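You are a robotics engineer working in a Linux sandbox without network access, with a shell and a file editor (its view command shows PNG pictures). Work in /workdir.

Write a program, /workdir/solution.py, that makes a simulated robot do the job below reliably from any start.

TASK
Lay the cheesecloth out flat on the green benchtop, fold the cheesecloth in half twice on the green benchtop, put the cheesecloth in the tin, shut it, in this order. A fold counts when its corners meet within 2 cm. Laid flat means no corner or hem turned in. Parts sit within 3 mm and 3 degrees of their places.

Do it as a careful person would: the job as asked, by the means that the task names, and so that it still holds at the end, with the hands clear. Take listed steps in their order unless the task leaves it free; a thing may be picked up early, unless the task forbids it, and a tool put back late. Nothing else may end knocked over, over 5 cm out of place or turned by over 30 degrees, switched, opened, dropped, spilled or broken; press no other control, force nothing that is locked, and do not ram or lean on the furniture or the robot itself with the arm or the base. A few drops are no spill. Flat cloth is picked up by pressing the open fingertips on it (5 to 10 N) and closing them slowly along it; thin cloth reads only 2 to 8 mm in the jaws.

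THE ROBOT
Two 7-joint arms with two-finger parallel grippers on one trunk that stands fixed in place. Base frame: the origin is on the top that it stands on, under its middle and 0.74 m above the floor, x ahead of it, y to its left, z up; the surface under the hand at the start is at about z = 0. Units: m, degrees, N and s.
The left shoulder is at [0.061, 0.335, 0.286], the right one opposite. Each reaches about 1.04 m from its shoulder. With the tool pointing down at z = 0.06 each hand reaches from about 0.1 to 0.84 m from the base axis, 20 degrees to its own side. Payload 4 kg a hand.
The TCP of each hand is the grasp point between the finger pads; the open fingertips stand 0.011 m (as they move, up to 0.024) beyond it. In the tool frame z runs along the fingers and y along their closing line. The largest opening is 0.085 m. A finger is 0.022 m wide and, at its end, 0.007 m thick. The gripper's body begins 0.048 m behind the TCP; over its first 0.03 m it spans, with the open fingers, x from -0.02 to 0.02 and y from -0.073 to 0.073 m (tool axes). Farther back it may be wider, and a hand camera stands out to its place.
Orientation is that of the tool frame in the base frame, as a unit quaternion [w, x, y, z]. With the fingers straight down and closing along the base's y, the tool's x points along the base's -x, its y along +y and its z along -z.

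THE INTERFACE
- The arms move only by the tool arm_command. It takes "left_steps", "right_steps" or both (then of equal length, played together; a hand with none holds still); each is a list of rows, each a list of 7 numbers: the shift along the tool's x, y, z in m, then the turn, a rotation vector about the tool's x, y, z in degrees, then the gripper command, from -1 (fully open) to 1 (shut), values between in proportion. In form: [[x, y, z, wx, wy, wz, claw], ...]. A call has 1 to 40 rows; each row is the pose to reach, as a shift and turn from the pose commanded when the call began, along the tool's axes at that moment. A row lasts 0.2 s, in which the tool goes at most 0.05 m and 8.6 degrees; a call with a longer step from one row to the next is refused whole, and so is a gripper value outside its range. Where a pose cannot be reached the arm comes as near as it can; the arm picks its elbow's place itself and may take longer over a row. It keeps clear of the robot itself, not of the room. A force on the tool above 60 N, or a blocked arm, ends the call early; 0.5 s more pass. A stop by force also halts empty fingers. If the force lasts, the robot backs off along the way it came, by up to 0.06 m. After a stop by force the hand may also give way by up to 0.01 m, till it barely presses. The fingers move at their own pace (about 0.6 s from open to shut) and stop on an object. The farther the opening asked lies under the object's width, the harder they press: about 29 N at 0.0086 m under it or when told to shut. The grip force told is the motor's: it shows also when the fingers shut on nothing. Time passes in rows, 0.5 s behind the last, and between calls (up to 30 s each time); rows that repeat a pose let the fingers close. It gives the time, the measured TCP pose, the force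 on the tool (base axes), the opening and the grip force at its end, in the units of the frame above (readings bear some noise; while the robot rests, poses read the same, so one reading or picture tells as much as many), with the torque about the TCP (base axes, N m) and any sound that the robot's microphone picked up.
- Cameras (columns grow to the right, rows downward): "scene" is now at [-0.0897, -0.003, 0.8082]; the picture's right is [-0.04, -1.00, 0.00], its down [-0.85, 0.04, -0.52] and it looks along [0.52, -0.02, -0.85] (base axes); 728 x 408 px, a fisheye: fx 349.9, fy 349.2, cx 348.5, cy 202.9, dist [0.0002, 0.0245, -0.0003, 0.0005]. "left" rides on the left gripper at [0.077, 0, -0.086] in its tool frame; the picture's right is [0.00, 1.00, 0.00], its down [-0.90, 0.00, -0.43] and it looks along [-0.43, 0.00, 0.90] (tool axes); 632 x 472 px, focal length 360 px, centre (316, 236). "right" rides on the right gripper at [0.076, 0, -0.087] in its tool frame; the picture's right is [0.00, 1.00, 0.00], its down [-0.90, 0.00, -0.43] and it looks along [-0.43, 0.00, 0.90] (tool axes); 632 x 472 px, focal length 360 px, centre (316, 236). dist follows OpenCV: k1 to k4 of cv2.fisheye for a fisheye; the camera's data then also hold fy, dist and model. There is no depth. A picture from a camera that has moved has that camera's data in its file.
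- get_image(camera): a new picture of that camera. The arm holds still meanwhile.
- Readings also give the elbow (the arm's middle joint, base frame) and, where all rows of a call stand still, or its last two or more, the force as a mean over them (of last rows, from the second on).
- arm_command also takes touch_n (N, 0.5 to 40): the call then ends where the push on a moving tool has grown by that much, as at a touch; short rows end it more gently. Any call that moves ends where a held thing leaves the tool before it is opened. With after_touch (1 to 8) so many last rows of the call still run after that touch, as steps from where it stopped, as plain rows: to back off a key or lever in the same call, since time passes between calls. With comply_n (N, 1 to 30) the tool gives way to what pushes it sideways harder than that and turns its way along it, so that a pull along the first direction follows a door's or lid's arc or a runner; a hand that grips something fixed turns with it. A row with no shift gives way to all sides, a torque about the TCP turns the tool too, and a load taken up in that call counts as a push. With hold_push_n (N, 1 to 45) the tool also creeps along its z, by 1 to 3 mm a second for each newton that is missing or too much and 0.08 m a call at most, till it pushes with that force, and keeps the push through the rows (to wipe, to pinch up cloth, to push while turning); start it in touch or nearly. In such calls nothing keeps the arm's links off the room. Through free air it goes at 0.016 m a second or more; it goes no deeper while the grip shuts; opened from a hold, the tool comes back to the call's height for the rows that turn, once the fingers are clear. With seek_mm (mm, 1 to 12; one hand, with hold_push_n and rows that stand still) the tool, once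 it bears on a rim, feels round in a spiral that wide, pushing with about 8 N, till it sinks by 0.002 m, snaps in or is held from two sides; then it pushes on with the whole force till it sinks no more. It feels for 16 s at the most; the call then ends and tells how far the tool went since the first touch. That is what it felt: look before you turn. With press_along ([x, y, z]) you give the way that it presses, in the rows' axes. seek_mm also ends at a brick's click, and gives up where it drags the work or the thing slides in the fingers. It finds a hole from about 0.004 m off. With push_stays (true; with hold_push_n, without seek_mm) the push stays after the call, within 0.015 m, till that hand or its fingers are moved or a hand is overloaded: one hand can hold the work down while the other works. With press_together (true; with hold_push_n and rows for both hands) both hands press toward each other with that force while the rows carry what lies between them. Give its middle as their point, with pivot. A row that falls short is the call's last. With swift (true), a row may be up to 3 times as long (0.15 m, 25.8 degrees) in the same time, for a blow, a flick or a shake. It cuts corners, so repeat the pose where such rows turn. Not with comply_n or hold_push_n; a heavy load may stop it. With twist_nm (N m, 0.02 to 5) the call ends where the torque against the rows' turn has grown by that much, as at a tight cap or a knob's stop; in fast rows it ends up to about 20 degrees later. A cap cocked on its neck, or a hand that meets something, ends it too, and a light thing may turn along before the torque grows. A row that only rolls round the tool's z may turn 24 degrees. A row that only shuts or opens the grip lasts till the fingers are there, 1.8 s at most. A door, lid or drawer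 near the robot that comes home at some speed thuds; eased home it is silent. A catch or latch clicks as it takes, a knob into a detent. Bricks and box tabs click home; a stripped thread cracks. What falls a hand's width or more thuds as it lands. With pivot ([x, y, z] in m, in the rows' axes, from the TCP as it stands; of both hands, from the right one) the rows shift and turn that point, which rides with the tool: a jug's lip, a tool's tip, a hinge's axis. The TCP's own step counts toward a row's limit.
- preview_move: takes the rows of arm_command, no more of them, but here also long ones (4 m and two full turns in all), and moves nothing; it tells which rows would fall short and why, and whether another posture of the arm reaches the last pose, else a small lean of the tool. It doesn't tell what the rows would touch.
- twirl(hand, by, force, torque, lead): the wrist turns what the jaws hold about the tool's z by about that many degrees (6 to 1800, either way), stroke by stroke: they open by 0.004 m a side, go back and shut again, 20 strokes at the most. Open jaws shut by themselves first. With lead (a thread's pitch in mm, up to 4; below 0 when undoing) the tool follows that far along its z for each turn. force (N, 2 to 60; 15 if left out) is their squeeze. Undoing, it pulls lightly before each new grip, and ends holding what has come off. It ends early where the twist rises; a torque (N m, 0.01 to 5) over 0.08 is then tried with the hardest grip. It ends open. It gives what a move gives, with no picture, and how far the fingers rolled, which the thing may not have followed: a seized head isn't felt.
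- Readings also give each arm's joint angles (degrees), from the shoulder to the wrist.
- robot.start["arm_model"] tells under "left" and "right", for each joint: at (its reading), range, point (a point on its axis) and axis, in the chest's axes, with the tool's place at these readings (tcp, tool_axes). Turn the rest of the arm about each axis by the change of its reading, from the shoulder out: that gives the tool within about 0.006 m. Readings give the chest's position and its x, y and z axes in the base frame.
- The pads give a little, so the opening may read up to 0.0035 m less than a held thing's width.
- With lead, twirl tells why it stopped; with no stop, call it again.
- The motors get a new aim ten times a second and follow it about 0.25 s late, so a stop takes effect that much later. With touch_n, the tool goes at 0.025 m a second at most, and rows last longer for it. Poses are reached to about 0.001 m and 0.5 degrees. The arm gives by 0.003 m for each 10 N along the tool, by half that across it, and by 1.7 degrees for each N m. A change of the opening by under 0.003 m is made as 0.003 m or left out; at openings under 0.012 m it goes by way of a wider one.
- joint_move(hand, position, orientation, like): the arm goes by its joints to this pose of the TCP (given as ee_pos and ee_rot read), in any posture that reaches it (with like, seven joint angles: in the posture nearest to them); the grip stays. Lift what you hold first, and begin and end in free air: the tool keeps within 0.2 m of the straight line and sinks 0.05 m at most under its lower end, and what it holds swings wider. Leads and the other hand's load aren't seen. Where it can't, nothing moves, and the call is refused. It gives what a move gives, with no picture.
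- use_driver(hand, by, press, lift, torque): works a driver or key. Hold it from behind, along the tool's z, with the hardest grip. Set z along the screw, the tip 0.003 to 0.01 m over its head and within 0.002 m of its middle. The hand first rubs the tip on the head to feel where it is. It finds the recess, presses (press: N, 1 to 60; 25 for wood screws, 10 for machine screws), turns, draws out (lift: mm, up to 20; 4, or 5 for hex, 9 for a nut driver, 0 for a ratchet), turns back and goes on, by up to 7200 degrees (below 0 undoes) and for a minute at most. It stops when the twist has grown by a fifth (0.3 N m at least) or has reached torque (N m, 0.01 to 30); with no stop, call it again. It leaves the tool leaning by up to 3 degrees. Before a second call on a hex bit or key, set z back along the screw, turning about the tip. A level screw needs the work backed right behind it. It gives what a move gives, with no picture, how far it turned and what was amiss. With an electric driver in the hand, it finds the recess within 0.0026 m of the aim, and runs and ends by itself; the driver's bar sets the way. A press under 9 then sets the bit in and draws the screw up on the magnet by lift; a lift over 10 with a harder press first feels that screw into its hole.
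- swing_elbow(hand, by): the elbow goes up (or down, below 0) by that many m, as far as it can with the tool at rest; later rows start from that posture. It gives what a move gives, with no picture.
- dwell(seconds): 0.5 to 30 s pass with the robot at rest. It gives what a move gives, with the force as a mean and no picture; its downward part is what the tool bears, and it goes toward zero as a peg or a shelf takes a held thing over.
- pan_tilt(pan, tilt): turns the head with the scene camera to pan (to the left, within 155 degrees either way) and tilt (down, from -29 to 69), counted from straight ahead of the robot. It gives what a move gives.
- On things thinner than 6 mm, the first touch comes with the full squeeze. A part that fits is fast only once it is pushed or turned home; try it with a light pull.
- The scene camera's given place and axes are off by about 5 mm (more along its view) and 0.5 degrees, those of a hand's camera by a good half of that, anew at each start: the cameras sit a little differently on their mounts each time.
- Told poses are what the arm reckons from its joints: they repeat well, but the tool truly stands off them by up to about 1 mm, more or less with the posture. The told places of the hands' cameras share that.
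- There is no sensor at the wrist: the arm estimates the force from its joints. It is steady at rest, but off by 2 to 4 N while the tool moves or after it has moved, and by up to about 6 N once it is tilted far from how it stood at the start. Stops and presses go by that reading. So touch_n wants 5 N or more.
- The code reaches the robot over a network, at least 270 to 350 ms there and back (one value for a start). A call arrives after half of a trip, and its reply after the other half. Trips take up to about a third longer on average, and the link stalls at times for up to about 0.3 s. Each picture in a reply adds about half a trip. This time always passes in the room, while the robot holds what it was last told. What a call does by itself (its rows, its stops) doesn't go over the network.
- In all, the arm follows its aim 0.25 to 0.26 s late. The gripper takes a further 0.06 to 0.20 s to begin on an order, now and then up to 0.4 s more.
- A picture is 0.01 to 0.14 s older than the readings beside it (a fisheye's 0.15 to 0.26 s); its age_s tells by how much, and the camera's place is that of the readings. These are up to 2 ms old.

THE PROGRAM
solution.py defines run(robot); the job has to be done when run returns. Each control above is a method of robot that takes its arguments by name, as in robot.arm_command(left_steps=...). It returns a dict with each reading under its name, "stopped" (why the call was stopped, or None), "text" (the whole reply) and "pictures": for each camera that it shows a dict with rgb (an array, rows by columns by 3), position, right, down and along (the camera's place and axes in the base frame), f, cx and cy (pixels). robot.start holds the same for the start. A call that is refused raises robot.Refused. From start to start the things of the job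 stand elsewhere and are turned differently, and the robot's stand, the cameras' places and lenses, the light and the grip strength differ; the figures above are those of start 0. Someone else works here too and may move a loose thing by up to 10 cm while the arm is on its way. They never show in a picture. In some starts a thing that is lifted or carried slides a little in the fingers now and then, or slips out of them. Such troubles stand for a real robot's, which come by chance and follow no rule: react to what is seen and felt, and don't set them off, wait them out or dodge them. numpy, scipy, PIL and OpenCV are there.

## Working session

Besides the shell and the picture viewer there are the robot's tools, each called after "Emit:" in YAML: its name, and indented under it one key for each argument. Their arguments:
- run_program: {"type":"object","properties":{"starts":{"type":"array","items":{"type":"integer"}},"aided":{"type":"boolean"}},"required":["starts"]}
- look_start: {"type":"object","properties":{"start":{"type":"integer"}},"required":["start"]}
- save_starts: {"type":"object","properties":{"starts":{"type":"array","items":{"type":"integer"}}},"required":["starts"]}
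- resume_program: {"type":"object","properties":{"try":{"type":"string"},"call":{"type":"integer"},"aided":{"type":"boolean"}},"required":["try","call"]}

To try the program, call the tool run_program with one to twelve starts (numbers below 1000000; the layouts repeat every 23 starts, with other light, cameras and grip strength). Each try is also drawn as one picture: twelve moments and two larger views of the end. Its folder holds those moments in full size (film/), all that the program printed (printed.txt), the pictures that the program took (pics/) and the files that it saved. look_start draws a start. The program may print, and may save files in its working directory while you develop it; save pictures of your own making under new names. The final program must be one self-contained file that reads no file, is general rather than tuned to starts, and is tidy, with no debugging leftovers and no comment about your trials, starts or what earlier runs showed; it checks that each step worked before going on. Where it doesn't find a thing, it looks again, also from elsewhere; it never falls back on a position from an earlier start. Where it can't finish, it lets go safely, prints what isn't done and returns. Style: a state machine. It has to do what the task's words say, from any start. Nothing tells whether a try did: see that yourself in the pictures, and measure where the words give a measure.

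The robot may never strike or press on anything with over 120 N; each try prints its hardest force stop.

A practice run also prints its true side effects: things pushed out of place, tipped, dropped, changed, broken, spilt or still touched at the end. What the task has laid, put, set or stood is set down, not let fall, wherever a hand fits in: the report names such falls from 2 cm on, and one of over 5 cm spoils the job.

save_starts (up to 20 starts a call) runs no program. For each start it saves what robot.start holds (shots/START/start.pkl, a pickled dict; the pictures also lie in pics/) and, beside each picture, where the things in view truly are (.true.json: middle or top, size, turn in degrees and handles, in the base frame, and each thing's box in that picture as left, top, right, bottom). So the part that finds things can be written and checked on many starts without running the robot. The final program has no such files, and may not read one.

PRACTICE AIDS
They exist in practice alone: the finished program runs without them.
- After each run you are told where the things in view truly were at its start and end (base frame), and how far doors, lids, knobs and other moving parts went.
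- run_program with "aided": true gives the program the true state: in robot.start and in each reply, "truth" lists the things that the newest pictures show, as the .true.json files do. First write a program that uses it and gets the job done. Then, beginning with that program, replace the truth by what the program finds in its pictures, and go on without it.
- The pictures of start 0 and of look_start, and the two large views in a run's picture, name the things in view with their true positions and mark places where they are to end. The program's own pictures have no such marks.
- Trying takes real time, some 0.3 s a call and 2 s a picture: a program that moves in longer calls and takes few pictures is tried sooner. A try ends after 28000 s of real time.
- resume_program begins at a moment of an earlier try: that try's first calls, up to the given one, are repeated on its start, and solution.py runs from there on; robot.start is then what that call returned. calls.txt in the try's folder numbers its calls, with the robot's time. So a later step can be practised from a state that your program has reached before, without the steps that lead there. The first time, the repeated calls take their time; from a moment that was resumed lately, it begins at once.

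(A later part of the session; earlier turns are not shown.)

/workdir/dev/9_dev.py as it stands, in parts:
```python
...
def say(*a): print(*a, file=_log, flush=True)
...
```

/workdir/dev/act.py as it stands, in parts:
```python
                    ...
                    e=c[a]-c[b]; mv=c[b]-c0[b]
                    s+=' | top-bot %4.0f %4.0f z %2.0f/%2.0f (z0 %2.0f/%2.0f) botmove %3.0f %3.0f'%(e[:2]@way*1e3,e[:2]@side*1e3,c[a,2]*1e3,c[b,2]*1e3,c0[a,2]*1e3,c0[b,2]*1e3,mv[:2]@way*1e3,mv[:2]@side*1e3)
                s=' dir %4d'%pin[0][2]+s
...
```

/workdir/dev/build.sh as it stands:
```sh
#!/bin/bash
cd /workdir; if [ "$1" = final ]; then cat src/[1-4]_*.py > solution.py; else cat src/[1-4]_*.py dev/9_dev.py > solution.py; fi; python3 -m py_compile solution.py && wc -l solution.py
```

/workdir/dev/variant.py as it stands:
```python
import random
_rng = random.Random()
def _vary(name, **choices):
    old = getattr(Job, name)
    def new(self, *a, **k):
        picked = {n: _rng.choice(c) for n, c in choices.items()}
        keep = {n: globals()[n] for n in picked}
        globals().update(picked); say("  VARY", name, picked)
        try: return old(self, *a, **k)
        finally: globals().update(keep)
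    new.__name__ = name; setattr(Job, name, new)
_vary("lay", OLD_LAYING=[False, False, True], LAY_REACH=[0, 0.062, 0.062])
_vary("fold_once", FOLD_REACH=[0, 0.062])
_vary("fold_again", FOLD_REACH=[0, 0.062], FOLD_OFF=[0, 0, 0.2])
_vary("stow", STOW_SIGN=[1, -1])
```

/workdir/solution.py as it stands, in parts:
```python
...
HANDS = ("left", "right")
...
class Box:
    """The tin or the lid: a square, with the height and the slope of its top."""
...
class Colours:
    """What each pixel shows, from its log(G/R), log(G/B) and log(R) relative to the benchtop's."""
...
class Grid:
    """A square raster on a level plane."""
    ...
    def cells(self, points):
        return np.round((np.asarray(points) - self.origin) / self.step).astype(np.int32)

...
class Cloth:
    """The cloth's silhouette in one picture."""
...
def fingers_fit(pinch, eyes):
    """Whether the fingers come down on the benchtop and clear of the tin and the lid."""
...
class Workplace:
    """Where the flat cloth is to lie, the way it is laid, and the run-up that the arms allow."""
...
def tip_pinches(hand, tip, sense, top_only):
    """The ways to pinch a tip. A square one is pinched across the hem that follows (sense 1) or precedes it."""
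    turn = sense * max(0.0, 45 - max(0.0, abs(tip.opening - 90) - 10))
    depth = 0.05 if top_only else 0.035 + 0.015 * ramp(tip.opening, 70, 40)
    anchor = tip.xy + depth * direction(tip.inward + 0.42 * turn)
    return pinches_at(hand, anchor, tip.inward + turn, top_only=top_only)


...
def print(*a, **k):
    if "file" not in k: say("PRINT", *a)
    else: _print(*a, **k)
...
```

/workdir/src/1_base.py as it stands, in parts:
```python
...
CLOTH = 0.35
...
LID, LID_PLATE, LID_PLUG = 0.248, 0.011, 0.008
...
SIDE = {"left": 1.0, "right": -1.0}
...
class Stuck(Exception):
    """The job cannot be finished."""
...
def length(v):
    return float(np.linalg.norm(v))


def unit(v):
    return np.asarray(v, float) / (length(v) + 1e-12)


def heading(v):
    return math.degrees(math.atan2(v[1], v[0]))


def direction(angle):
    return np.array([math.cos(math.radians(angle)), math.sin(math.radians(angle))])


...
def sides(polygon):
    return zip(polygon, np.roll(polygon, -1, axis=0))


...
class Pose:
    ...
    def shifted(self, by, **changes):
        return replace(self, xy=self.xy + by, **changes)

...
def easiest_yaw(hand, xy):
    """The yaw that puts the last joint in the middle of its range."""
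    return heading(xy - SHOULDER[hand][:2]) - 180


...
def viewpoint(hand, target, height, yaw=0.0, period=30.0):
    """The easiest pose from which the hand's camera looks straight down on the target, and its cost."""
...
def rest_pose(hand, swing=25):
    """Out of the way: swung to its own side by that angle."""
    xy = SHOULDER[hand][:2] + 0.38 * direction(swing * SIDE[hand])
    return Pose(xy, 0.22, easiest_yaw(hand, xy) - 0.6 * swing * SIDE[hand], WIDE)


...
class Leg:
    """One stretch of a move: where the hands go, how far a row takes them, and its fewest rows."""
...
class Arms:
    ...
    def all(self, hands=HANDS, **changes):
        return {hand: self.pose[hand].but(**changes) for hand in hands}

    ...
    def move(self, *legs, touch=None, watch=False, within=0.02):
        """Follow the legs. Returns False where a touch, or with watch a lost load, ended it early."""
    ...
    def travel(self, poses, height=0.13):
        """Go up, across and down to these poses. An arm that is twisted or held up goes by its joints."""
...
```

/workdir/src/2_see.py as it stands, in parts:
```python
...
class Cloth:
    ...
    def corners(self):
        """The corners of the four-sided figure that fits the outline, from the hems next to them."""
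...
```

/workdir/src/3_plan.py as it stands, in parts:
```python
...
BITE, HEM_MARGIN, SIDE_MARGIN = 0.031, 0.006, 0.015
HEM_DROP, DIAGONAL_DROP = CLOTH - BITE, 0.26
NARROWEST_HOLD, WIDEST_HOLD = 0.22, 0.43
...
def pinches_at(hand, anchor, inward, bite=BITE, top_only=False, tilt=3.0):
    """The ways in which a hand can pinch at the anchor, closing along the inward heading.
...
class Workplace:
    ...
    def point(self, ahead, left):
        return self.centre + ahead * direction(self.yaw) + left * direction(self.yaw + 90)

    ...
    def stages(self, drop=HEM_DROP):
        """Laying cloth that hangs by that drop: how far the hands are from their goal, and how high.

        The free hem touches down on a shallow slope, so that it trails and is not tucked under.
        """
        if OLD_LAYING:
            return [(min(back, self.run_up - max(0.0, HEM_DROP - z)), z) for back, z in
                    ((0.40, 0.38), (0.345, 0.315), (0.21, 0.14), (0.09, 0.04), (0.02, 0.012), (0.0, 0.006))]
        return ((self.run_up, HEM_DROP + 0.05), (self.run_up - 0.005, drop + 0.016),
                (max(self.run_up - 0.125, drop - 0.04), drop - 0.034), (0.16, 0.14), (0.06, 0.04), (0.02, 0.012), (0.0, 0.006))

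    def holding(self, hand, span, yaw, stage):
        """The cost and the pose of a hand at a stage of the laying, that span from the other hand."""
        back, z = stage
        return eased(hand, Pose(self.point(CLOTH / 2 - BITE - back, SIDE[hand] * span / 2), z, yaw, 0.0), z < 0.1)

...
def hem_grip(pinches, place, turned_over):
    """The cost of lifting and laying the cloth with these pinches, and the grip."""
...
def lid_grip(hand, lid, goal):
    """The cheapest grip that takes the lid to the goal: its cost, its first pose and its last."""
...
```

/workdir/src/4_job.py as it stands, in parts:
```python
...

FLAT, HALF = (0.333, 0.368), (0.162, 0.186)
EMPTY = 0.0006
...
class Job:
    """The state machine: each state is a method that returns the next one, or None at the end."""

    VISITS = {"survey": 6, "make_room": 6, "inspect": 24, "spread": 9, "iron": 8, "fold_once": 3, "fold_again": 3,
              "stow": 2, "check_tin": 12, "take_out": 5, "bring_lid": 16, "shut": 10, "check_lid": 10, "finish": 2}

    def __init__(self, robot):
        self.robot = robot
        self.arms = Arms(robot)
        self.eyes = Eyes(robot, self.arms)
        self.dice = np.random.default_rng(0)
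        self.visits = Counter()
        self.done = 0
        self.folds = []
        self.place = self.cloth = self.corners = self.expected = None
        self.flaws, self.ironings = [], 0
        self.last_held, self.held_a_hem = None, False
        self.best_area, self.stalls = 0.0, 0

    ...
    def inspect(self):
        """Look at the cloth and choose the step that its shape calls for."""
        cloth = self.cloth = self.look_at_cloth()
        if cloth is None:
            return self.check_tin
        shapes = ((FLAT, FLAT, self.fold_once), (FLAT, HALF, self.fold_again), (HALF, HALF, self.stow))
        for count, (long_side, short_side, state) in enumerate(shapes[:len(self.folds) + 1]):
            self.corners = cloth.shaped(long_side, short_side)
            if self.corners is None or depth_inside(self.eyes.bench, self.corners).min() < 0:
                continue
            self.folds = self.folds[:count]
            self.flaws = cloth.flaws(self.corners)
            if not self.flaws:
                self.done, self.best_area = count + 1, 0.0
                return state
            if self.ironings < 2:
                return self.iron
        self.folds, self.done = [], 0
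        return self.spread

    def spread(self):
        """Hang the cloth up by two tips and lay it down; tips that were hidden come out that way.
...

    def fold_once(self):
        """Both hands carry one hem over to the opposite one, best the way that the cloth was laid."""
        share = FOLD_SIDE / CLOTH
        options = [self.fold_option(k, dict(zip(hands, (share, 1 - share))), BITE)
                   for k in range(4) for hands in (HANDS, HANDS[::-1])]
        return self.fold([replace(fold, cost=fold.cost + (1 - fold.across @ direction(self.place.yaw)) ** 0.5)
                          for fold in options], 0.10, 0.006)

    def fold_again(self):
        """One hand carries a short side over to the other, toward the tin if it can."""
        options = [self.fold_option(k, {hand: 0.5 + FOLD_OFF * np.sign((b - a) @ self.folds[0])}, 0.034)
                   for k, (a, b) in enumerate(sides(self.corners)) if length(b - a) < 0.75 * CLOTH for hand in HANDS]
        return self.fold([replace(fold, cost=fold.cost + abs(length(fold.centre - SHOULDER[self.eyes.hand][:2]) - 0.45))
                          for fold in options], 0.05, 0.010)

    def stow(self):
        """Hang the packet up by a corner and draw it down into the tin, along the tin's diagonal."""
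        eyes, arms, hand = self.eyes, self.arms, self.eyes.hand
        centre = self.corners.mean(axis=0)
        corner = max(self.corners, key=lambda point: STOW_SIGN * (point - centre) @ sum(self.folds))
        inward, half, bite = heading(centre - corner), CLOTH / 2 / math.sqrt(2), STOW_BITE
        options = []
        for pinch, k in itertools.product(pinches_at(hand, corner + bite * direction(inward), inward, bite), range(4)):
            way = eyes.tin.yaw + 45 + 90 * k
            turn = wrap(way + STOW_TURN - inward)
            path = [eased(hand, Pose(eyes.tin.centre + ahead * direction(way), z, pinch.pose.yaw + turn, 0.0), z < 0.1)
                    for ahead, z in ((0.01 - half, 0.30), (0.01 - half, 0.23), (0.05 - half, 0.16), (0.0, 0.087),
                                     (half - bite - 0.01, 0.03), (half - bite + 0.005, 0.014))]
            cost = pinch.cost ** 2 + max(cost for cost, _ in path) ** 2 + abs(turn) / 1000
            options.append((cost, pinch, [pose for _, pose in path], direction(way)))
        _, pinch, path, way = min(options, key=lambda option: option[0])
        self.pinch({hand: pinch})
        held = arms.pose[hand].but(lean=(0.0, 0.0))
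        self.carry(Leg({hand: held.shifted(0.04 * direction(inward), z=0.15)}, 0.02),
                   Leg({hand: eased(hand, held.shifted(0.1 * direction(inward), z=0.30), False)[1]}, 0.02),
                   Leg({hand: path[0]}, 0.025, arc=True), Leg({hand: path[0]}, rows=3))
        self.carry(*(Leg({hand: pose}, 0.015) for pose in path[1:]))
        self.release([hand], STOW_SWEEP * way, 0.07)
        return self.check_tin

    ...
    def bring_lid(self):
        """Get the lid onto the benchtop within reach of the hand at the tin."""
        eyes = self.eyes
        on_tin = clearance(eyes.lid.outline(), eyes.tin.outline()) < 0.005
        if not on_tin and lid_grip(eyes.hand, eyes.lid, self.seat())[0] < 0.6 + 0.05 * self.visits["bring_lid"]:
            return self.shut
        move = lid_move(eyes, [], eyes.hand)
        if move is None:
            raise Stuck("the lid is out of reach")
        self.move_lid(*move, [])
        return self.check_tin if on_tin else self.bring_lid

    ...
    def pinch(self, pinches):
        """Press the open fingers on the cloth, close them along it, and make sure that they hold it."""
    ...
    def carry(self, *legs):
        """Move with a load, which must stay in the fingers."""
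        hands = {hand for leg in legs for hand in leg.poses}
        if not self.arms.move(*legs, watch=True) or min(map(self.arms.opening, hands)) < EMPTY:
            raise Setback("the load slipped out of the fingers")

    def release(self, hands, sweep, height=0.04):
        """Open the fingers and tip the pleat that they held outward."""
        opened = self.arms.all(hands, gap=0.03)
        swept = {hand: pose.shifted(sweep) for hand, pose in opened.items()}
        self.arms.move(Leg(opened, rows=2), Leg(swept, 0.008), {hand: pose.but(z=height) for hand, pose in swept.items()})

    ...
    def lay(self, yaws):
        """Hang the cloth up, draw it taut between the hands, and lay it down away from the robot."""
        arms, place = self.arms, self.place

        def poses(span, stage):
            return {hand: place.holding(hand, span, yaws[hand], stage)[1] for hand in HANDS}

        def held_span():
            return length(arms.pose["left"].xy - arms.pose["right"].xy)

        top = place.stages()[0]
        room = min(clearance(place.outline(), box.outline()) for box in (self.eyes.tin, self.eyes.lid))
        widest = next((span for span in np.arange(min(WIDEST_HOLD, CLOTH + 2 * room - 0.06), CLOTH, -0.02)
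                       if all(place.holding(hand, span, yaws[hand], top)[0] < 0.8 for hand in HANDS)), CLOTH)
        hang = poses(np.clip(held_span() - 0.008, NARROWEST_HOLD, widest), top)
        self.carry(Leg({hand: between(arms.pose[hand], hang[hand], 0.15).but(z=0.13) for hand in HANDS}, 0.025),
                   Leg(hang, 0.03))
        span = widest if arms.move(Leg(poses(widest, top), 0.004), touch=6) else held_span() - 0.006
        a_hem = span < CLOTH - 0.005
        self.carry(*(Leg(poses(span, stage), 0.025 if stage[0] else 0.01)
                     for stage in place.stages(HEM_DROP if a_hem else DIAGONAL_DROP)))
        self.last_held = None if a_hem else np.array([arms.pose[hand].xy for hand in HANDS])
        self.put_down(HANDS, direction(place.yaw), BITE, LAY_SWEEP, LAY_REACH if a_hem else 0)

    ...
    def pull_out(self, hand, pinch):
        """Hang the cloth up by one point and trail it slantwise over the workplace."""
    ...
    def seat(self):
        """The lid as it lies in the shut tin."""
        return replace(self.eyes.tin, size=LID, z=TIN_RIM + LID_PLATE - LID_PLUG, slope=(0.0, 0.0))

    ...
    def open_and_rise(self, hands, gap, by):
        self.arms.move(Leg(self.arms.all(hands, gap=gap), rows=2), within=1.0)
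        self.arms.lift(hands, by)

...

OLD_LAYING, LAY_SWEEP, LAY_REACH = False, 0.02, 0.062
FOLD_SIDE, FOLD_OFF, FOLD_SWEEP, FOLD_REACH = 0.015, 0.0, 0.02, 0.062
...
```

```bash
cd /workdir; dev/build.sh final >/dev/null; cp solution.py /tmp/sol.py; dev/build.sh; cat > dev/ld.py <<'E'
import sys, pickle, numpy as np, types
sys.path.insert(0,'/tmp')
from sol import *
def load(run, n):
    d=pickle.load(open(f'/workdir/runs/{run}/c{n:02d}.pkl','rb'))
    g=Grid(d['origin']+0.36,0.36,d['step']); seen=Colours(np.float32(d['values']),d['valid'])
    if g.points.shape[:2]!=seen.valid.shape: g.points=g.points[:seen.valid.shape[0],:seen.valid.shape[1]]
    c=Cloth(g,seen,g.cells(d['outline']))
    eyes=types.SimpleNamespace(bench=d['bench'],tin=Box(**d['tin']),lid=Box(**d['lid']))
    return c,eyes,Workplace(**d['place']),d
E
cat > /tmp/a.py <<'E'
import sys; sys.path.insert(0,'/workdir/dev')
from ld import *
for n in (3,5,7):
    c,eyes,place,d=load('042_start5',n); print(place, eyes.tin)
    tips=c.tips()[:8]
    for t in tips:
        print(t.xy.round(3), round(t.inward), round(t.opening), round(t.merit,2), [(h,s,[(round(p.cost,2),fingers_fit(p,eyes)) for p in tip_pinches(h,t,s,False)]) for h in HANDS for s in (1,-1)])
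E
python3 /tmp/a.py; python3 dev/act.py 042 spread | paste - - | awk '{$1=$1};1' | cut -c1-150 | grep -E "sides 0.3[3-6][0-9]* 0.3[3-6][0-9]* 0.3[3-6][0-9]* 0.3[3-6]"
```

```text
1734 solution.py
Workplace(centre=array([ 0.37, -0.06]), yaw=0.0, run_up=0.43) Box(centre=array([0.34314823, 0.30938917]), yaw=9.356580781171463, size=0.244, z=np.float64(0.05397232006928822), slope=array([-6.54770436e-07, -4.78505923e-07]))
[ 0.219 -0.178] 36 95 0.88 [('left', 1, [(0.0, np.True_), (0.0, np.True_)]), ('left', -1, [(0.0, np.True_), (np.float64(0.59), np.True_)]), ('right', 1, [(0.22, np.True_), (np.float64(0.33), np.True_)]), ('right', -1, [(np.float64(0.72), np.True_), (0.15, np.True_)])]
[0.537 0.118] 218 108 0.68 [('left', 1, [(np.float64(1.15), np.True_), (0.0, np.True_)]), ('left', -1, [(0.0, np.True_), (0.0, np.True_)]), ('right', 1, [(0.0, np.True_), (0.0, np.True_)]), ('right', -1, [(0.0, np.True_), (0.0, np.True_)])]
[ 0.546 -0.212] 192 124 0.32 [('left', 1, [(0.15, np.True_)]), ('left', -1, [(0.3, np.True_), (0.3, np.True_)]), ('right', 1, [(0.0, np.True_), (0.0, np.True_)]), ('right', -1, [(0.0, np.True_), (0.0, np.True_)])]
[ 0.53  -0.245] 115 120 0.15 [('left', 1, [(1.4, np.True_), (1.4, np.True_)]), ('left', -1, [(0.3, np.True_), (0.3, np.True_)]), ('right', 1, [(np.float64(0.18), np.True_), (0.0, np.True_)]), ('right', -1, [(0.0, np.True_), (np.float64(1.12), np.True_)])]
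[0.332 0.164] -66 119 0.12 [('left', 1, [(0.0, np.False_), (0.0, np.False_)]), ('left', -1, [(np.float64(0.5), np.False_), (0.0, np.False_)]), ('right', 1, [(0.0, np.False_), (np.float64(1.05), np.False_)]), ('right', -1, [(0.0, np.False_), (0.0, np.False_)])]
Workplace(centre=array([ 0.37, -0.06]), yaw=0.0, run_up=0.43) Box(centre=array([0.34314823, 0.30938917]), yaw=9.356580781171463, size=0.244, z=np.float64(0.05397232006928822), slope=array([-6.54770436e-07, -4.78505923e-07]))
[ 0.2   -0.185] 37 96 0.95 [('left', 1, [(0.0, np.True_), (0.0, np.True_)]), ('left', -1, [(0.0, np.True_), (np.float64(0.68), np.True_)]), ('right', 1, [(0.3, np.True_), (np.float64(0.51), np.True_)]), ('right', -1, [(np.float64(0.78), np.True_), (0.22, np.True_)])]
[0.536 0.102] 219 104 0.77 [('left', 1, [(np.float64(0.96), np.True_), (0.0, np.True_)]), ('left', -1, [(0.0, np.True_), (0.0, np.True_)]), ('right', 1, [(0.0, np.True_), (0.0, np.True_)]), ('right', -1, [(0.0, np.True_), (0.0, np.True_)])]
[ 0.536 -0.251] 142 96 0.56 [('left', 1, [(0.22, np.True_), (np.float64(0.46), np.True_)]), ('left', -1, [(0.62, np.True_), (0.62, np.True_)]), ('right', 1, [(0.0, np.True_), (0.0, np.True_)]), ('right', -1, [(0.0, np.True_)])]
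[0.282 0.163] -62 109 0.55 [('left', 1, [(0.0, np.False_), (0.0, np.False_)]), ('left', -1, [(np.float64(0.55), np.False_), (0.0, np.False_)]), ('right', 1, [(0.0, np.False_)]), ('right', -1, [(0.0, np.False_), (0.0, np.False_)])]
Workplace(centre=array([ 0.37, -0.06]), yaw=0.0, run_up=0.43) Box(centre=array([0.34314823, 0.30938917]), yaw=9.356580781171463, size=0.244, z=np.float64(0.05397232006928822), slope=array([-6.54770436e-07, -4.78505923e-07]))
[ 0.22 -0.2 ] 42 93 0.97 [('left', 1, [(0.0, np.True_), (0.0, np.True_)]), ('left', -1, [(0.0, np.True_), (np.float64(0.81), np.True_)]), ('right', 1, [(0.22, np.True_), (np.float64(0.61), np.True_)]), ('right', -1, [(np.float64(0.65), np.True_), (0.22, np.True_)])]
[0.542 0.125] -133 93 0.97 [('left', 1, [(np.float64(0.64), np.True_), (0.0, np.True_)]), ('left', -1, [(0.0, np.True_), (0.0, np.True_)]), ('right', 1, [(0.0, np.True_), (np.float64(0.07), np.True_)]), ('right', -1, [(0.0, np.True_), (0.0, np.True_)])]
[ 0.532 -0.24 ] 135 98 0.59 [('left', 1, [(0.22, np.True_), (0.22, np.True_)]), ('left', -1, [(0.3, np.True_), (0.3, np.True_)]), ('right', 1, [(0.0, np.True_), (0.0, np.True_)]), ('right', -1, [(0.0, np.True_), (np.float64(1.1), np.True_)])]
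[0.266 0.155] -52 109 0.54 [('left', 1, [(0.0, np.False_), (0.0, np.False_)]), ('left', -1, [(np.float64(0.18), np.False_), (0.0, np.False_)]), ('right', 1, [(0.0, np.False_)]), ('right', -1, [(0.0, np.False_), (0.0, np.False_)])]
[ 0.51  -0.241] 72 137 0.32 [('left', 1, [(0.22, np.True_), (0.22, np.True_)]), ('left', -1, [(np.float64(0.64), np.True_), (0.15, np.True_)]), ('right', 1, [(0.0, np.True_), (np.float64(0.79), np.True_)]), ('right', -1, [(0.0, np.True_), (np.float64(0.25), np.True_)])]
0:02 True 0.062 sides 0.3577 0.3467 0.3549 0.3531 blunt 0.006 0.001 0.003 0.004 wavy 0.0044 creases 0
0:09 False 0.062 sides 0.36 0.3332 0.3478 0.3413 blunt 0.021 0.003 0.004 0.002 wavy 0.0147 creases 369
0:12 True 0.062 sides 0.3462 0.3489 0.3334 0.3548 blunt 0.004 0.003 0.004 0.003 wavy 0.0147 creases 0
1:03 False 0.062 sides 0.3579 0.3553 0.358 0.3545 blunt 0.003 0.003 0.003 0.002 wavy 0.0029 creases 0
2:06 False 0.062 sides 0.3557 0.3494 0.3539 0.3523 blunt 0.003 0.004 0.001 0.001 wavy 0.0049 creases 2
3:03 False 0.062 sides 0.3591 0.3569 0.3455 0.3533 blunt 0.004 0.002 0.002 0.001 wavy 0.0034 creases 0
3:11 False 0 sides 0.3508 0.3532 0.3544 0.3581 blunt 0.003 0.0 0.02 0.002 wavy 0.0143 creases 9
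4:03 True 0.062 sides 0.3477 0.3558 0.3475 0.3494 blunt 0.011 0.001 0.001 0.0 wavy 0.0076 creases 0
4:10 False 0 sides 0.3443 0.3564 0.3353 0.3506 blunt 0.003 0.002 0.001 0.002 wavy 0.0068 creases 113
4:12 False 0.062 sides 0.334 0.3534 0.3334 0.3577 blunt 0.002 0.004 0.002 0.003 wavy 0.0045 creases 0
6:03 True 0 sides 0.3589 0.3468 0.354 0.3384 blunt 0.004 0.002 0.006 0.001 wavy 0.0062 creases 0
7:05 False 0.062 sides 0.3519 0.3515 0.3563 0.359 blunt 0.002 0.002 0.002 0.002 wavy 0.0037 creases 0
8:06 False 0.062 sides 0.3559 0.3569 0.3561 0.3582 blunt 0.005 0.005 0.004 0.005 wavy 0.0044 creases 0
9:05 False 0 sides 0.339 0.3446 0.3524 0.3605 blunt 0.003 0.001 0.007 0.003 wavy 0.0095 creases 124
10:04 False 0.062 sides 0.3385 0.3555 0.3376 0.3581 blunt 0.002 0.002 0.003 0.002 wavy 0.0044 creases 0
10:10 True 0.062 sides 0.3322 0.353 0.3315 0.3562 blunt 0.003 0.003 0.011 0.001 wavy 0.0076 creases 0
11:03 False 0 sides 0.3572 0.3432 0.3556 0.3413 blunt 0.003 0.004 0.003 0.001 wavy 0.0060 creases 0
11:07 False 0.062 sides 0.3491 0.353 0.3434 0.3449 blunt 0.004 0.001 0.002 0.003 wavy 0.0072 creases 0
```

```bash
cd /workdir; cp -r src /tmp/src_042; python3 - <<'E'
import re
p='src/3_plan.py'; s=open(p).read()
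old=s[s.index("        if OLD_LAYING:"):s.index("    def holding(")]
s=s.replace(old,'''        run = min(self.run_up, drop + 0.15)
        return ((run, drop + 0.05), (run - 0.005, drop + 0.016), (max(run - 0.125, drop - 0.04), drop - 0.034),
                (0.5 * drop, 0.44 * drop), (0.19 * drop, 0.125 * drop), (0.06 * drop, 0.012), (0.0, 0.006))

''')
s=s.replace("HEM_DROP, DIAGONAL_DROP = CLOTH - BITE, 0.26","HEM_DROP, DIAGONAL_DROP, FOLDED_DROP = CLOTH - BITE, 0.26, (CLOTH - BITE) / 2")
open(p,'w').write(s)
p='src/4_job.py'; s=open(p).read()
old=s[s.index("    def fold_once(self):"):s.index("    def fold_again(self):")]
s=s.replace(old,'''    def fold_once(self):
        """Both hands lift the cloth by its middle line, so that it hangs double, and lay it down."""
        arms, place = self.arms, self.place
        middles = np.array([(a + b) / 2 for a, b in sides(self.corners)])
        k = np.argmax(middles @ direction(place.yaw + 90))
        leftmost = unit(middles[k] - middles[k - 2])
        ahead = heading(leftmost) - 90
        choices = [[pinch for pinch in pinches_at(hand, middle - SIDE[hand] * FOLD_SIDE * leftmost, ahead, FOLD_BITE, top_only=True)
                    if fingers_fit(pinch, self.eyes)] for hand, middle in zip(HANDS, middles[[k, k - 2]])]
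        cost, grip = min((hem_grip(dict(zip(HANDS, pair)), place, True) for pair in itertools.product(*choices)),
                         key=lambda option: option[0], default=(math.inf, None))
        if cost == math.inf:
            return self.spread
        pinches, yaws = grip
        self.pinch(pinches)
        self.folds, self.ironings = [-direction(place.yaw)], 0
        self.expected = place.point(0.07, 0.0), place.yaw
        self.last_held, self.held_a_hem = np.array([place.point(-0.02, side * CLOTH / 2) for side in (1, -1)]), True
        span = length(arms.pose["left"].xy - arms.pose["right"].xy) - 0.002
        stages = place.stages(FOLDED_DROP)
        self.carry(Leg(arms.all(z=stages[0][1]), 0.02),
                   *(Leg({hand: place.holding(hand, span, yaws[hand], stage)[1] for hand in HANDS}, 0.02 if stage[0] else 0.01)
                     for stage in stages))
        self.release(HANDS, MID_SWEEP * direction(place.yaw))
        return self.inspect

''')
# widening under guard
old=s[s.index("        hang = poses(np.clip("):s.index("        a_hem = span <")]
s=s.replace(old,'''        self.carry(Leg(arms.all(z=0.1), 0.025))
        if held_span() < NARROWEST_HOLD:
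            apart = unit(arms.pose["left"].xy - arms.pose["right"].xy) * (NARROWEST_HOLD - held_span()) / 2
            if not arms.move(Leg({hand: arms.pose[hand].shifted(SIDE[hand] * apart) for hand in HANDS}, 0.004), touch=8):
                self.open_and_rise(["right"], 0.04, 0.03)
                arms.travel({"right": rest_pose("right")})
                return self.trail("left")
        self.carry(Leg(poses(np.clip(held_span() - 0.008, NARROWEST_HOLD, widest), top), 0.03))
        span = widest if arms.move(Leg(poses(widest, top), 0.004), touch=6) else held_span() - 0.006
''')
s=s.replace("self.last_held = None if a_hem else np.array(","self.last_held = np.array(")
s=s.replace('''        self.pinch({hand: pinch})
        middle = easiest_yaw(hand, self.place.centre)
        yaw = float(np.clip(pinch.pose.yaw, middle - 90, middle + 90))''','''        self.pinch({hand: pinch})
        self.trail(hand)

    def trail(self, hand):
        middle = easiest_yaw(hand, self.place.centre)
        yaw = float(np.clip(self.arms.pose[hand].yaw, middle - 90, middle + 90))''')
s=s.replace('''        self.folds, self.done = [], 0
        return self.spread

    def spread(self):''','''        packet = len(self.folds) == 2 and cloth.area < 0.4 * CLOTH ** 2
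        self.open_corner = sum(self.folds) if packet else None
        self.folds, self.done = [], 0
        return self.unfold if packet else self.spread

    def unfold(self):
        """A packet that has turned out badly is opened by the top one of its loose corners."""
        tip = max(self.cloth.tips(), key=lambda tip: tip.xy @ self.open_corner)
        options = [(pinch.cost, hand, pinch) for hand in HANDS for pinch in tip_pinches(hand, tip, 0, True)
                   if pinch.cost < 1 and fingers_fit(pinch, self.eyes)]
        if not options:
            return self.spread
        self.expected, self.last_held = (self.place.centre, self.place.yaw), None
        self.pull_out(*min(options, key=lambda option: option[0])[1:])
        return self.inspect

    def spread(self):''')
s=s.replace('"spread": 9, "iron": 8, "fold_once": 3, "fold_again": 3,','"spread": 12, "unfold": 5, "iron": 8, "fold_once": 3, "fold_again": 3,')
s=s.replace("self.place = self.cloth = self.corners = self.expected = None","self.place = self.cloth = self.corners = self.expected = self.open_corner = None")
s=s.replace("OLD_LAYING, LAY_SWEEP, LAY_REACH = False, 0.02, 0.062","LAY_SWEEP, LAY_REACH, FOLD_BITE, MID_SWEEP = 0.02, 0.062, 0.031, 0.0")
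s=s.replace("FLAT, HALF = (0.333, 0.368), (0.162, 0.186)","FLAT, HALF = (0.338, 0.368), (0.16, 0.192)")
s=s.replace('''        if not on_tin and lid_grip(eyes.hand, eyes.lid, self.seat())[0] < 0.6 + 0.05 * self.visits["bring_lid"]:''','''        effort = max(lid_grip(eyes.hand, eyes.lid, self.seat())[0], viewpoint(eyes.hand, eyes.lid.centre, LID_PLATE + 0.42, eyes.lid.yaw, 90.0)[0])
        if not on_tin and effort < 0.5 + 0.05 * self.visits["bring_lid"]:''')
open(p,'w').write(s)
E
cat > dev/variant.py <<'E'
import random
_rng = random.Random()
def _vary(name, **choices):
    old = getattr(Job, name)
    def new(self, *a, **k):
        picked = {n: _rng.choice(c) for n, c in choices.items()}
        keep = {n: globals()[n] for n in picked}
        globals().update(picked); say("  VARY", name, picked)
        try: return old(self, *a, **k)
        finally: globals().update(keep)
    new.__name__ = name; setattr(Job, name, new)
_vary("fold_once", FOLD_BITE=[0.031, 0.031, 0.019], MID_SWEEP=[0, 0.02])
_vary("fold_again", FOLD_REACH=[0, 0.062])
def stow(self):
    if time.time() - T0 > 800: raise Stuck("enough")
    self.open_corner = sum(self.folds); self.folds = []
    return self.unfold
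Job.stow = stow
_inspect = Job.inspect
def inspect(self):
    if time.time() - T0 > 1150: raise Stuck("enough")
    return _inspect(self)
Job.inspect = inspect
E
python3 - <<'E'
p='/workdir/dev/act.py'; s=open(p).read()
s=s.replace("s+=' | top-bot","e=e if 0 else e\n                    s+=' | top-bot").replace(" botmove %3.0f %3.0f'","'").replace(",mv[:2]@way*1e3,mv[:2]@side*1e3)",")")
open(p,'w').write(s)
E
dev/build.sh
```

```text
1772 solution.py
```

Emit:
run_program:
  starts: [0,1,3,4,6,11,12,13,14,15,16,17]
  aided: true

```text
start 0: the program ran to its end; ended at 489 s after 173 calls; force stops 0; side effects: none; picture: runs/043_start0/film.png
truly, at the start (base frame, m): cheesecloth middle [0.363, -0.005, 0.021], its own corners [[0.33, -0.099, 0.001], [0.294, 0.02, 0.001], [0.263, 0.051, 0.03], [0.48, -0.039, 0.001]], 25% lying open; green benchtop top [0.28, -0.05, 0.0], turned -90.0 degrees; cloth tin top [0.351, 0.32, 0.004], turned 64.0 degrees; tin middle [0.351, 0.32, 0.023], turned 64.0 degrees; blue tin lid middle [0.354, -0.369, 0.022], turned -25.0 degrees
truly, at the end (base frame, m): cheesecloth middle [0.483, 0.019, 0.004], its own corners [[0.4, 0.099, 0.014], [0.395, 0.099, 0.001], [0.397, 0.103, 0.001], [0.473, 0.035, 0.007]], 25% lying open; green benchtop top [0.28, -0.05, 0.0], turned -90.0 degrees; cloth tin top [0.351, 0.32, 0.004], turned 64.0 degrees; tin middle [0.351, 0.32, 0.023], turned 64.0 degrees; blue tin lid middle [0.361, -0.459, 0.022], turned 1.0 degrees

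start 1: the program ran to its end; ended at 359 s after 140 calls; force stops 0; side effects: none; picture: runs/043_start1/film.png
truly, at the start (base frame, m): cheesecloth middle [0.416, -0.023, 0.02], its own corners [[0.339, -0.086, 0.001], [0.355, 0.043, 0.001], [0.379, 0.076, 0.038], [0.511, -0.107, 0.001]], 27% lying open; green benchtop top [0.28, -0.05, 0.0], turned -90.0 degrees; cloth tin top [0.3, 0.342, 0.004], turned -75.0 degrees; tin middle [0.3, 0.342, 0.023], turned -75.0 degrees; blue tin lid middle [0.43, -0.336, 0.022], turned 11.0 degrees
truly, at the end (base frame, m): cheesecloth middle [0.426, -0.053, 0.002], its own corners [[0.592, -0.234, 0.008], [0.606, 0.11, 0.006], [0.259, 0.133, 0.002], [0.247, -0.224, 0.001]], 98% lying open; green benchtop top [0.28, -0.05, 0.0], turned -90.0 degrees; cloth tin top [0.3, 0.342, 0.004], turned -75.0 degrees; tin middle [0.3, 0.342, 0.023], turned -75.0 degrees; blue tin lid middle [0.434, -0.452, 0.022], turned 0.0 degrees

start 3: the program ran to its end; ended at 456 s after 169 calls; force stops 0; side effects: none; picture: runs/043_start3/film.png
truly, at the start (base frame, m): cheesecloth middle [0.419, 0.119, 0.02], its own corners [[0.321, 0.127, 0.001], [0.421, 0.192, 0.001], [0.472, 0.219, 0.04], [0.395, -0.003, 0.001]], 26% lying open; green benchtop top [0.304, 0.191, 0.0], turned -135.0 degrees; cloth tin top [0.625, 0.396, 0.004], turned -166.0 degrees; tin middle [0.625, 0.396, 0.023], turned -166.0 degrees; blue tin lid middle [0.193, -0.098, 0.022], turned 140.0 degrees
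truly, at the end (base frame, m): cheesecloth middle [0.339, -0.049, 0.006], its own corners [[0.219, -0.055, 0.001], [0.245, -0.064, 0.023], [0.221, -0.061, 0.017], [0.217, -0.05, 0.001]], 25% lying open; green benchtop top [0.304, 0.191, 0.0], turned -135.0 degrees; cloth tin top [0.625, 0.396, 0.004], turned -166.0 degrees; tin middle [0.625, 0.396, 0.023], turned -166.0 degrees; blue tin lid middle [0.523, 0.706, 0.022], turned 134.0 degrees

start 4: the program ran to its end; ended at 465 s after 187 calls; force stops 0; side effects: none; picture: runs/043_start4/film.png
truly, at the start (base frame, m): cheesecloth middle [0.474, -0.049, 0.021], its own corners [[0.415, -0.137, 0.001], [0.412, -0.01, 0.001], [0.412, 0.079, 0.007], [0.553, -0.136, 0.002]], 29% lying open; green benchtop top [0.28, -0.05, 0.0], turned -90.0 degrees; cloth tin top [0.433, 0.358, 0.004], turned 179.0 degrees; tin middle [0.433, 0.358, 0.023], turned 179.0 degrees; blue tin lid middle [0.324, -0.34, 0.022], turned 112.0 degrees
truly, at the end (base frame, m): cheesecloth middle [0.458, 0.005, 0.002], its own corners [[0.637, -0.162, 0.007], [0.287, -0.177, 0.001], [0.286, 0.18, 0.001], [0.606, 0.177, 0.016]], 98% lying open; green benchtop top [0.28, -0.05, 0.0], turned -90.0 degrees; cloth tin top [0.433, 0.358, 0.004], turned 179.0 degrees; tin middle [0.433, 0.358, 0.023], turned 179.0 degrees; blue tin lid middle [0.324, -0.399, 0.022], turned 90.0 degrees

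start 6: the program ran to its end; ended at 554 s after 203 calls; force stops 0; side effects: none; picture: runs/043_start6/film.png
truly, at the start (base frame, m): cheesecloth middle [0.412, -0.067, 0.022], its own corners [[0.345, -0.144, 0.001], [0.352, -0.025, 0.001], [0.364, 0.033, 0.038], [0.54, -0.143, 0.002]], 29% lying open; green benchtop top [0.28, -0.05, 0.0], turned -90.0 degrees; cloth tin top [0.417, 0.288, 0.004], turned 81.0 degrees; tin middle [0.417, 0.288, 0.023], turned 81.0 degrees; blue tin lid middle [0.353, -0.403, 0.022], turned -30.0 degrees
truly, at the end (base frame, m): cheesecloth middle [0.411, -0.101, 0.002], its own corners [[0.585, 0.074, 0.01], [0.585, -0.276, 0.001], [0.236, -0.275, 0.006], [0.237, 0.074, 0.001]], 98% lying open; green benchtop top [0.28, -0.05, 0.0], turned -90.0 degrees; cloth tin top [0.417, 0.288, 0.004], turned 81.0 degrees; tin middle [0.417, 0.288, 0.023], turned 81.0 degrees; blue tin lid middle [0.338, -0.488, 0.022], turned 0.0 degrees

start 11: the program ran to its end; ended at 604 s after 213 calls; force stops 0; side effects: none; picture: runs/043_start11/film.png
truly, at the start (base frame, m): cheesecloth middle [0.429, 0.009, 0.021], its own corners [[0.347, -0.05, 0.001], [0.359, 0.076, 0.001], [0.39, 0.068, 0.042], [0.477, -0.09, 0.001]], 24% lying open; green benchtop top [0.28, -0.05, 0.0], turned -90.0 degrees; cloth tin top [0.39, 0.426, 0.004], turned 6.0 degrees; tin middle [0.39, 0.426, 0.023], turned 6.0 degrees; blue tin lid middle [0.314, -0.289, 0.022], turned -175.0 degrees
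truly, at the end (base frame, m): cheesecloth middle [0.466, 0.007, 0.004], its own corners [[0.355, -0.201, 0.002], [0.46, -0.093, 0.004], [0.564, 0.212, 0.001], [0.363, 0.096, 0.001]], 69% lying open; green benchtop top [0.28, -0.05, 0.0], turned -90.0 degrees; cloth tin top [0.39, 0.426, 0.004], turned 6.0 degrees; tin middle [0.39, 0.426, 0.023], turned 6.0 degrees; blue tin lid middle [0.326, -0.354, 0.022], turned 179.0 degrees

start 12: the program ran to its end; ended at 575 s after 213 calls; force stops 0; side effects: none; picture: runs/043_start12/film.png
truly, at the start (base frame, m): cheesecloth middle [0.428, -0.002, 0.019], its own corners [[0.353, -0.074, 0.001], [0.378, 0.052, 0.001], [0.392, 0.059, 0.016], [0.515, -0.099, 0.002]], 28% lying open; green benchtop top [0.28, -0.05, 0.0], turned -90.0 degrees; cloth tin top [0.293, 0.372, 0.004], turned -154.0 degrees; tin middle [0.293, 0.372, 0.023], turned -154.0 degrees; blue tin lid middle [0.354, -0.362, 0.022], turned -16.0 degrees
truly, at the end (base frame, m): cheesecloth middle [0.398, -0.029, 0.002], its own corners [[0.571, 0.145, 0.011], [0.561, -0.208, 0.018], [0.219, -0.2, 0.008], [0.228, 0.153, 0.005]], 98% lying open; green benchtop top [0.28, -0.05, 0.0], turned -90.0 degrees; cloth tin top [0.293, 0.372, 0.004], turned -154.0 degrees; tin middle [0.293, 0.372, 0.023], turned -154.0 degrees; blue tin lid middle [0.418, -0.484, 0.022], turned -5.0 degrees

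start 13: the program ran to its end; ended at 407 s after 154 calls; force stops 0; side effects: none; picture: runs/043_start13/film.png
truly, at the start (base frame, m): cheesecloth middle [0.127, 0.128, 0.019], its own corners [[0.205, 0.163, 0.001], [0.197, 0.058, 0.001], [0.171, 0.055, 0.038], [-0.001, 0.2, 0.001]], 27% lying open; green benchtop top [0.27, 0.1, 0.0], turned 90.0 degrees; cloth tin top [0.346, -0.271, 0.004], turned 81.0 degrees; tin middle [0.346, -0.271, 0.023], turned 81.0 degrees; blue tin lid middle [0.263, 0.35, 0.022], turned -98.0 degrees
truly, at the end (base frame, m): cheesecloth middle [0.467, 0.008, 0.004], its own corners [[0.394, -0.075, 0.022], [0.385, -0.078, 0.007], [0.382, -0.073, 0.005], [0.382, -0.074, 0.001]], 26% lying open; green benchtop top [0.27, 0.1, 0.0], turned 90.0 degrees; cloth tin top [0.346, -0.271, 0.004], turned 81.0 degrees; tin middle [0.346, -0.271, 0.023], turned 81.0 degrees; blue tin lid middle [0.298, 0.495, 0.022], turned -90.0 degrees

start 14: the program ran to its end; ended at 655 s after 248 calls; force stops 0; side effects: none; picture: runs/043_start14/film.png
truly, at the start (base frame, m): cheesecloth middle [0.439, -0.047, 0.022], its own corners [[0.401, -0.141, 0.001], [0.366, -0.021, 0.001], [0.364, 0.051, 0.039], [0.506, -0.102, 0.002]], 25% lying open; green benchtop top [0.28, -0.05, 0.0], turned -90.0 degrees; cloth tin top [0.33, 0.34, 0.004], turned 163.0 degrees; tin middle [0.33, 0.34, 0.023], turned 163.0 degrees; blue tin lid middle [0.358, -0.46, 0.022], turned -29.0 degrees
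truly, at the end (base frame, m): cheesecloth middle [0.491, -0.076, 0.004], its own corners [[0.402, -0.284, 0.014], [0.494, -0.169, 0.001], [0.525, 0.087, 0.008], [0.319, 0.051, 0.007]], 66% lying open; green benchtop top [0.28, -0.05, 0.0], turned -90.0 degrees; cloth tin top [0.33, 0.34, 0.004], turned 163.0 degrees; tin middle [0.33, 0.34, 0.023], turned 163.0 degrees; blue tin lid middle [0.358, -0.46, 0.022], turned -29.0 degrees

start 15: the program ran to its end; ended at 610 s after 237 calls; force stops 0; side effects: none; picture: runs/043_start15/film.png
truly, at the start (base frame, m): cheesecloth middle [0.369, 0.006, 0.019], its own corners [[0.321, -0.078, 0.001], [0.309, 0.04, 0.001], [0.307, 0.11, 0.041], [0.429, -0.073, 0.001]], 25% lying open; green benchtop top [0.28, -0.05, 0.0], turned -90.0 degrees; cloth tin top [0.387, 0.358, 0.004], turned 64.0 degrees; tin middle [0.387, 0.358, 0.023], turned 64.0 degrees; blue tin lid middle [0.4, -0.353, 0.022], turned -154.0 degrees
truly, at the end (base frame, m): cheesecloth middle [0.566, -0.069, 0.008], its own corners [[0.511, 0.035, 0.001], [0.559, -0.068, 0.007], [0.566, -0.146, 0.011], [0.39, -0.152, 0.011]], 49% lying open; green benchtop top [0.28, -0.05, 0.0], turned -90.0 degrees; cloth tin top [0.387, 0.358, 0.004], turned 64.0 degrees; tin middle [0.387, 0.358, 0.023], turned 64.0 degrees; blue tin lid middle [0.391, -0.451, 0.022], turned 179.0 degrees

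start 16: the program ran to its end; ended at 447 s after 161 calls; force stops 0; side effects: none; picture: runs/043_start16/film.png
truly, at the start (base frame, m): cheesecloth middle [0.419, -0.075, 0.018], its own corners [[0.356, -0.158, 0.001], [0.34, -0.028, 0.001], [0.341, -0.03, 0.013], [0.549, -0.152, 0.001]], 28% lying open; green benchtop top [0.28, -0.05, 0.0], turned -90.0 degrees; cloth tin top [0.439, 0.36, 0.004], turned -14.0 degrees; tin middle [0.439, 0.36, 0.023], turned -14.0 degrees; blue tin lid middle [0.453, -0.452, 0.022], turned -162.0 degrees
truly, at the end (base frame, m): cheesecloth middle [0.467, 0.057, 0.005], its own corners [[0.382, 0.142, 0.001], [0.378, 0.14, 0.007], [0.375, 0.138, 0.012], [0.444, 0.054, 0.012]], 26% lying open; green benchtop top [0.28, -0.05, 0.0], turned -90.0 degrees; cloth tin top [0.439, 0.36, 0.004], turned -14.0 degrees; tin middle [0.439, 0.36, 0.023], turned -14.0 degrees; blue tin lid middle [0.453, -0.452, 0.022], turned -162.0 degrees

start 17: the program ran to its end; ended at 556 s after 202 calls; force stops 0; side effects: none; picture: runs/043_start17/film.png
truly, at the start (base frame, m): cheesecloth middle [0.475, 0.004, 0.021], its own corners [[0.417, -0.078, 0.001], [0.409, 0.041, 0.001], [0.44, 0.112, 0.049], [0.567, -0.079, 0.001]], 28% lying open; green benchtop top [0.28, -0.05, 0.0], turned -90.0 degrees; cloth tin top [0.368, 0.315, 0.004], turned -106.0 degrees; tin middle [0.368, 0.315, 0.023], turned -106.0 degrees; blue tin lid middle [0.429, -0.434, 0.022], turned 63.0 degrees
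truly, at the end (base frame, m): cheesecloth middle [0.414, -0.065, 0.003], its own corners [[0.558, -0.252, 0.011], [0.579, 0.099, 0.011], [0.265, 0.122, 0.004], [0.25, -0.232, 0.002]], 89% lying open; green benchtop top [0.28, -0.05, 0.0], turned -90.0 degrees; cloth tin top [0.368, 0.315, 0.004], turned -106.0 degrees; tin middle [0.368, 0.315, 0.023], turned -106.0 degrees; blue tin lid middle [0.436, -0.463, 0.022], turned 90.0 degrees
```

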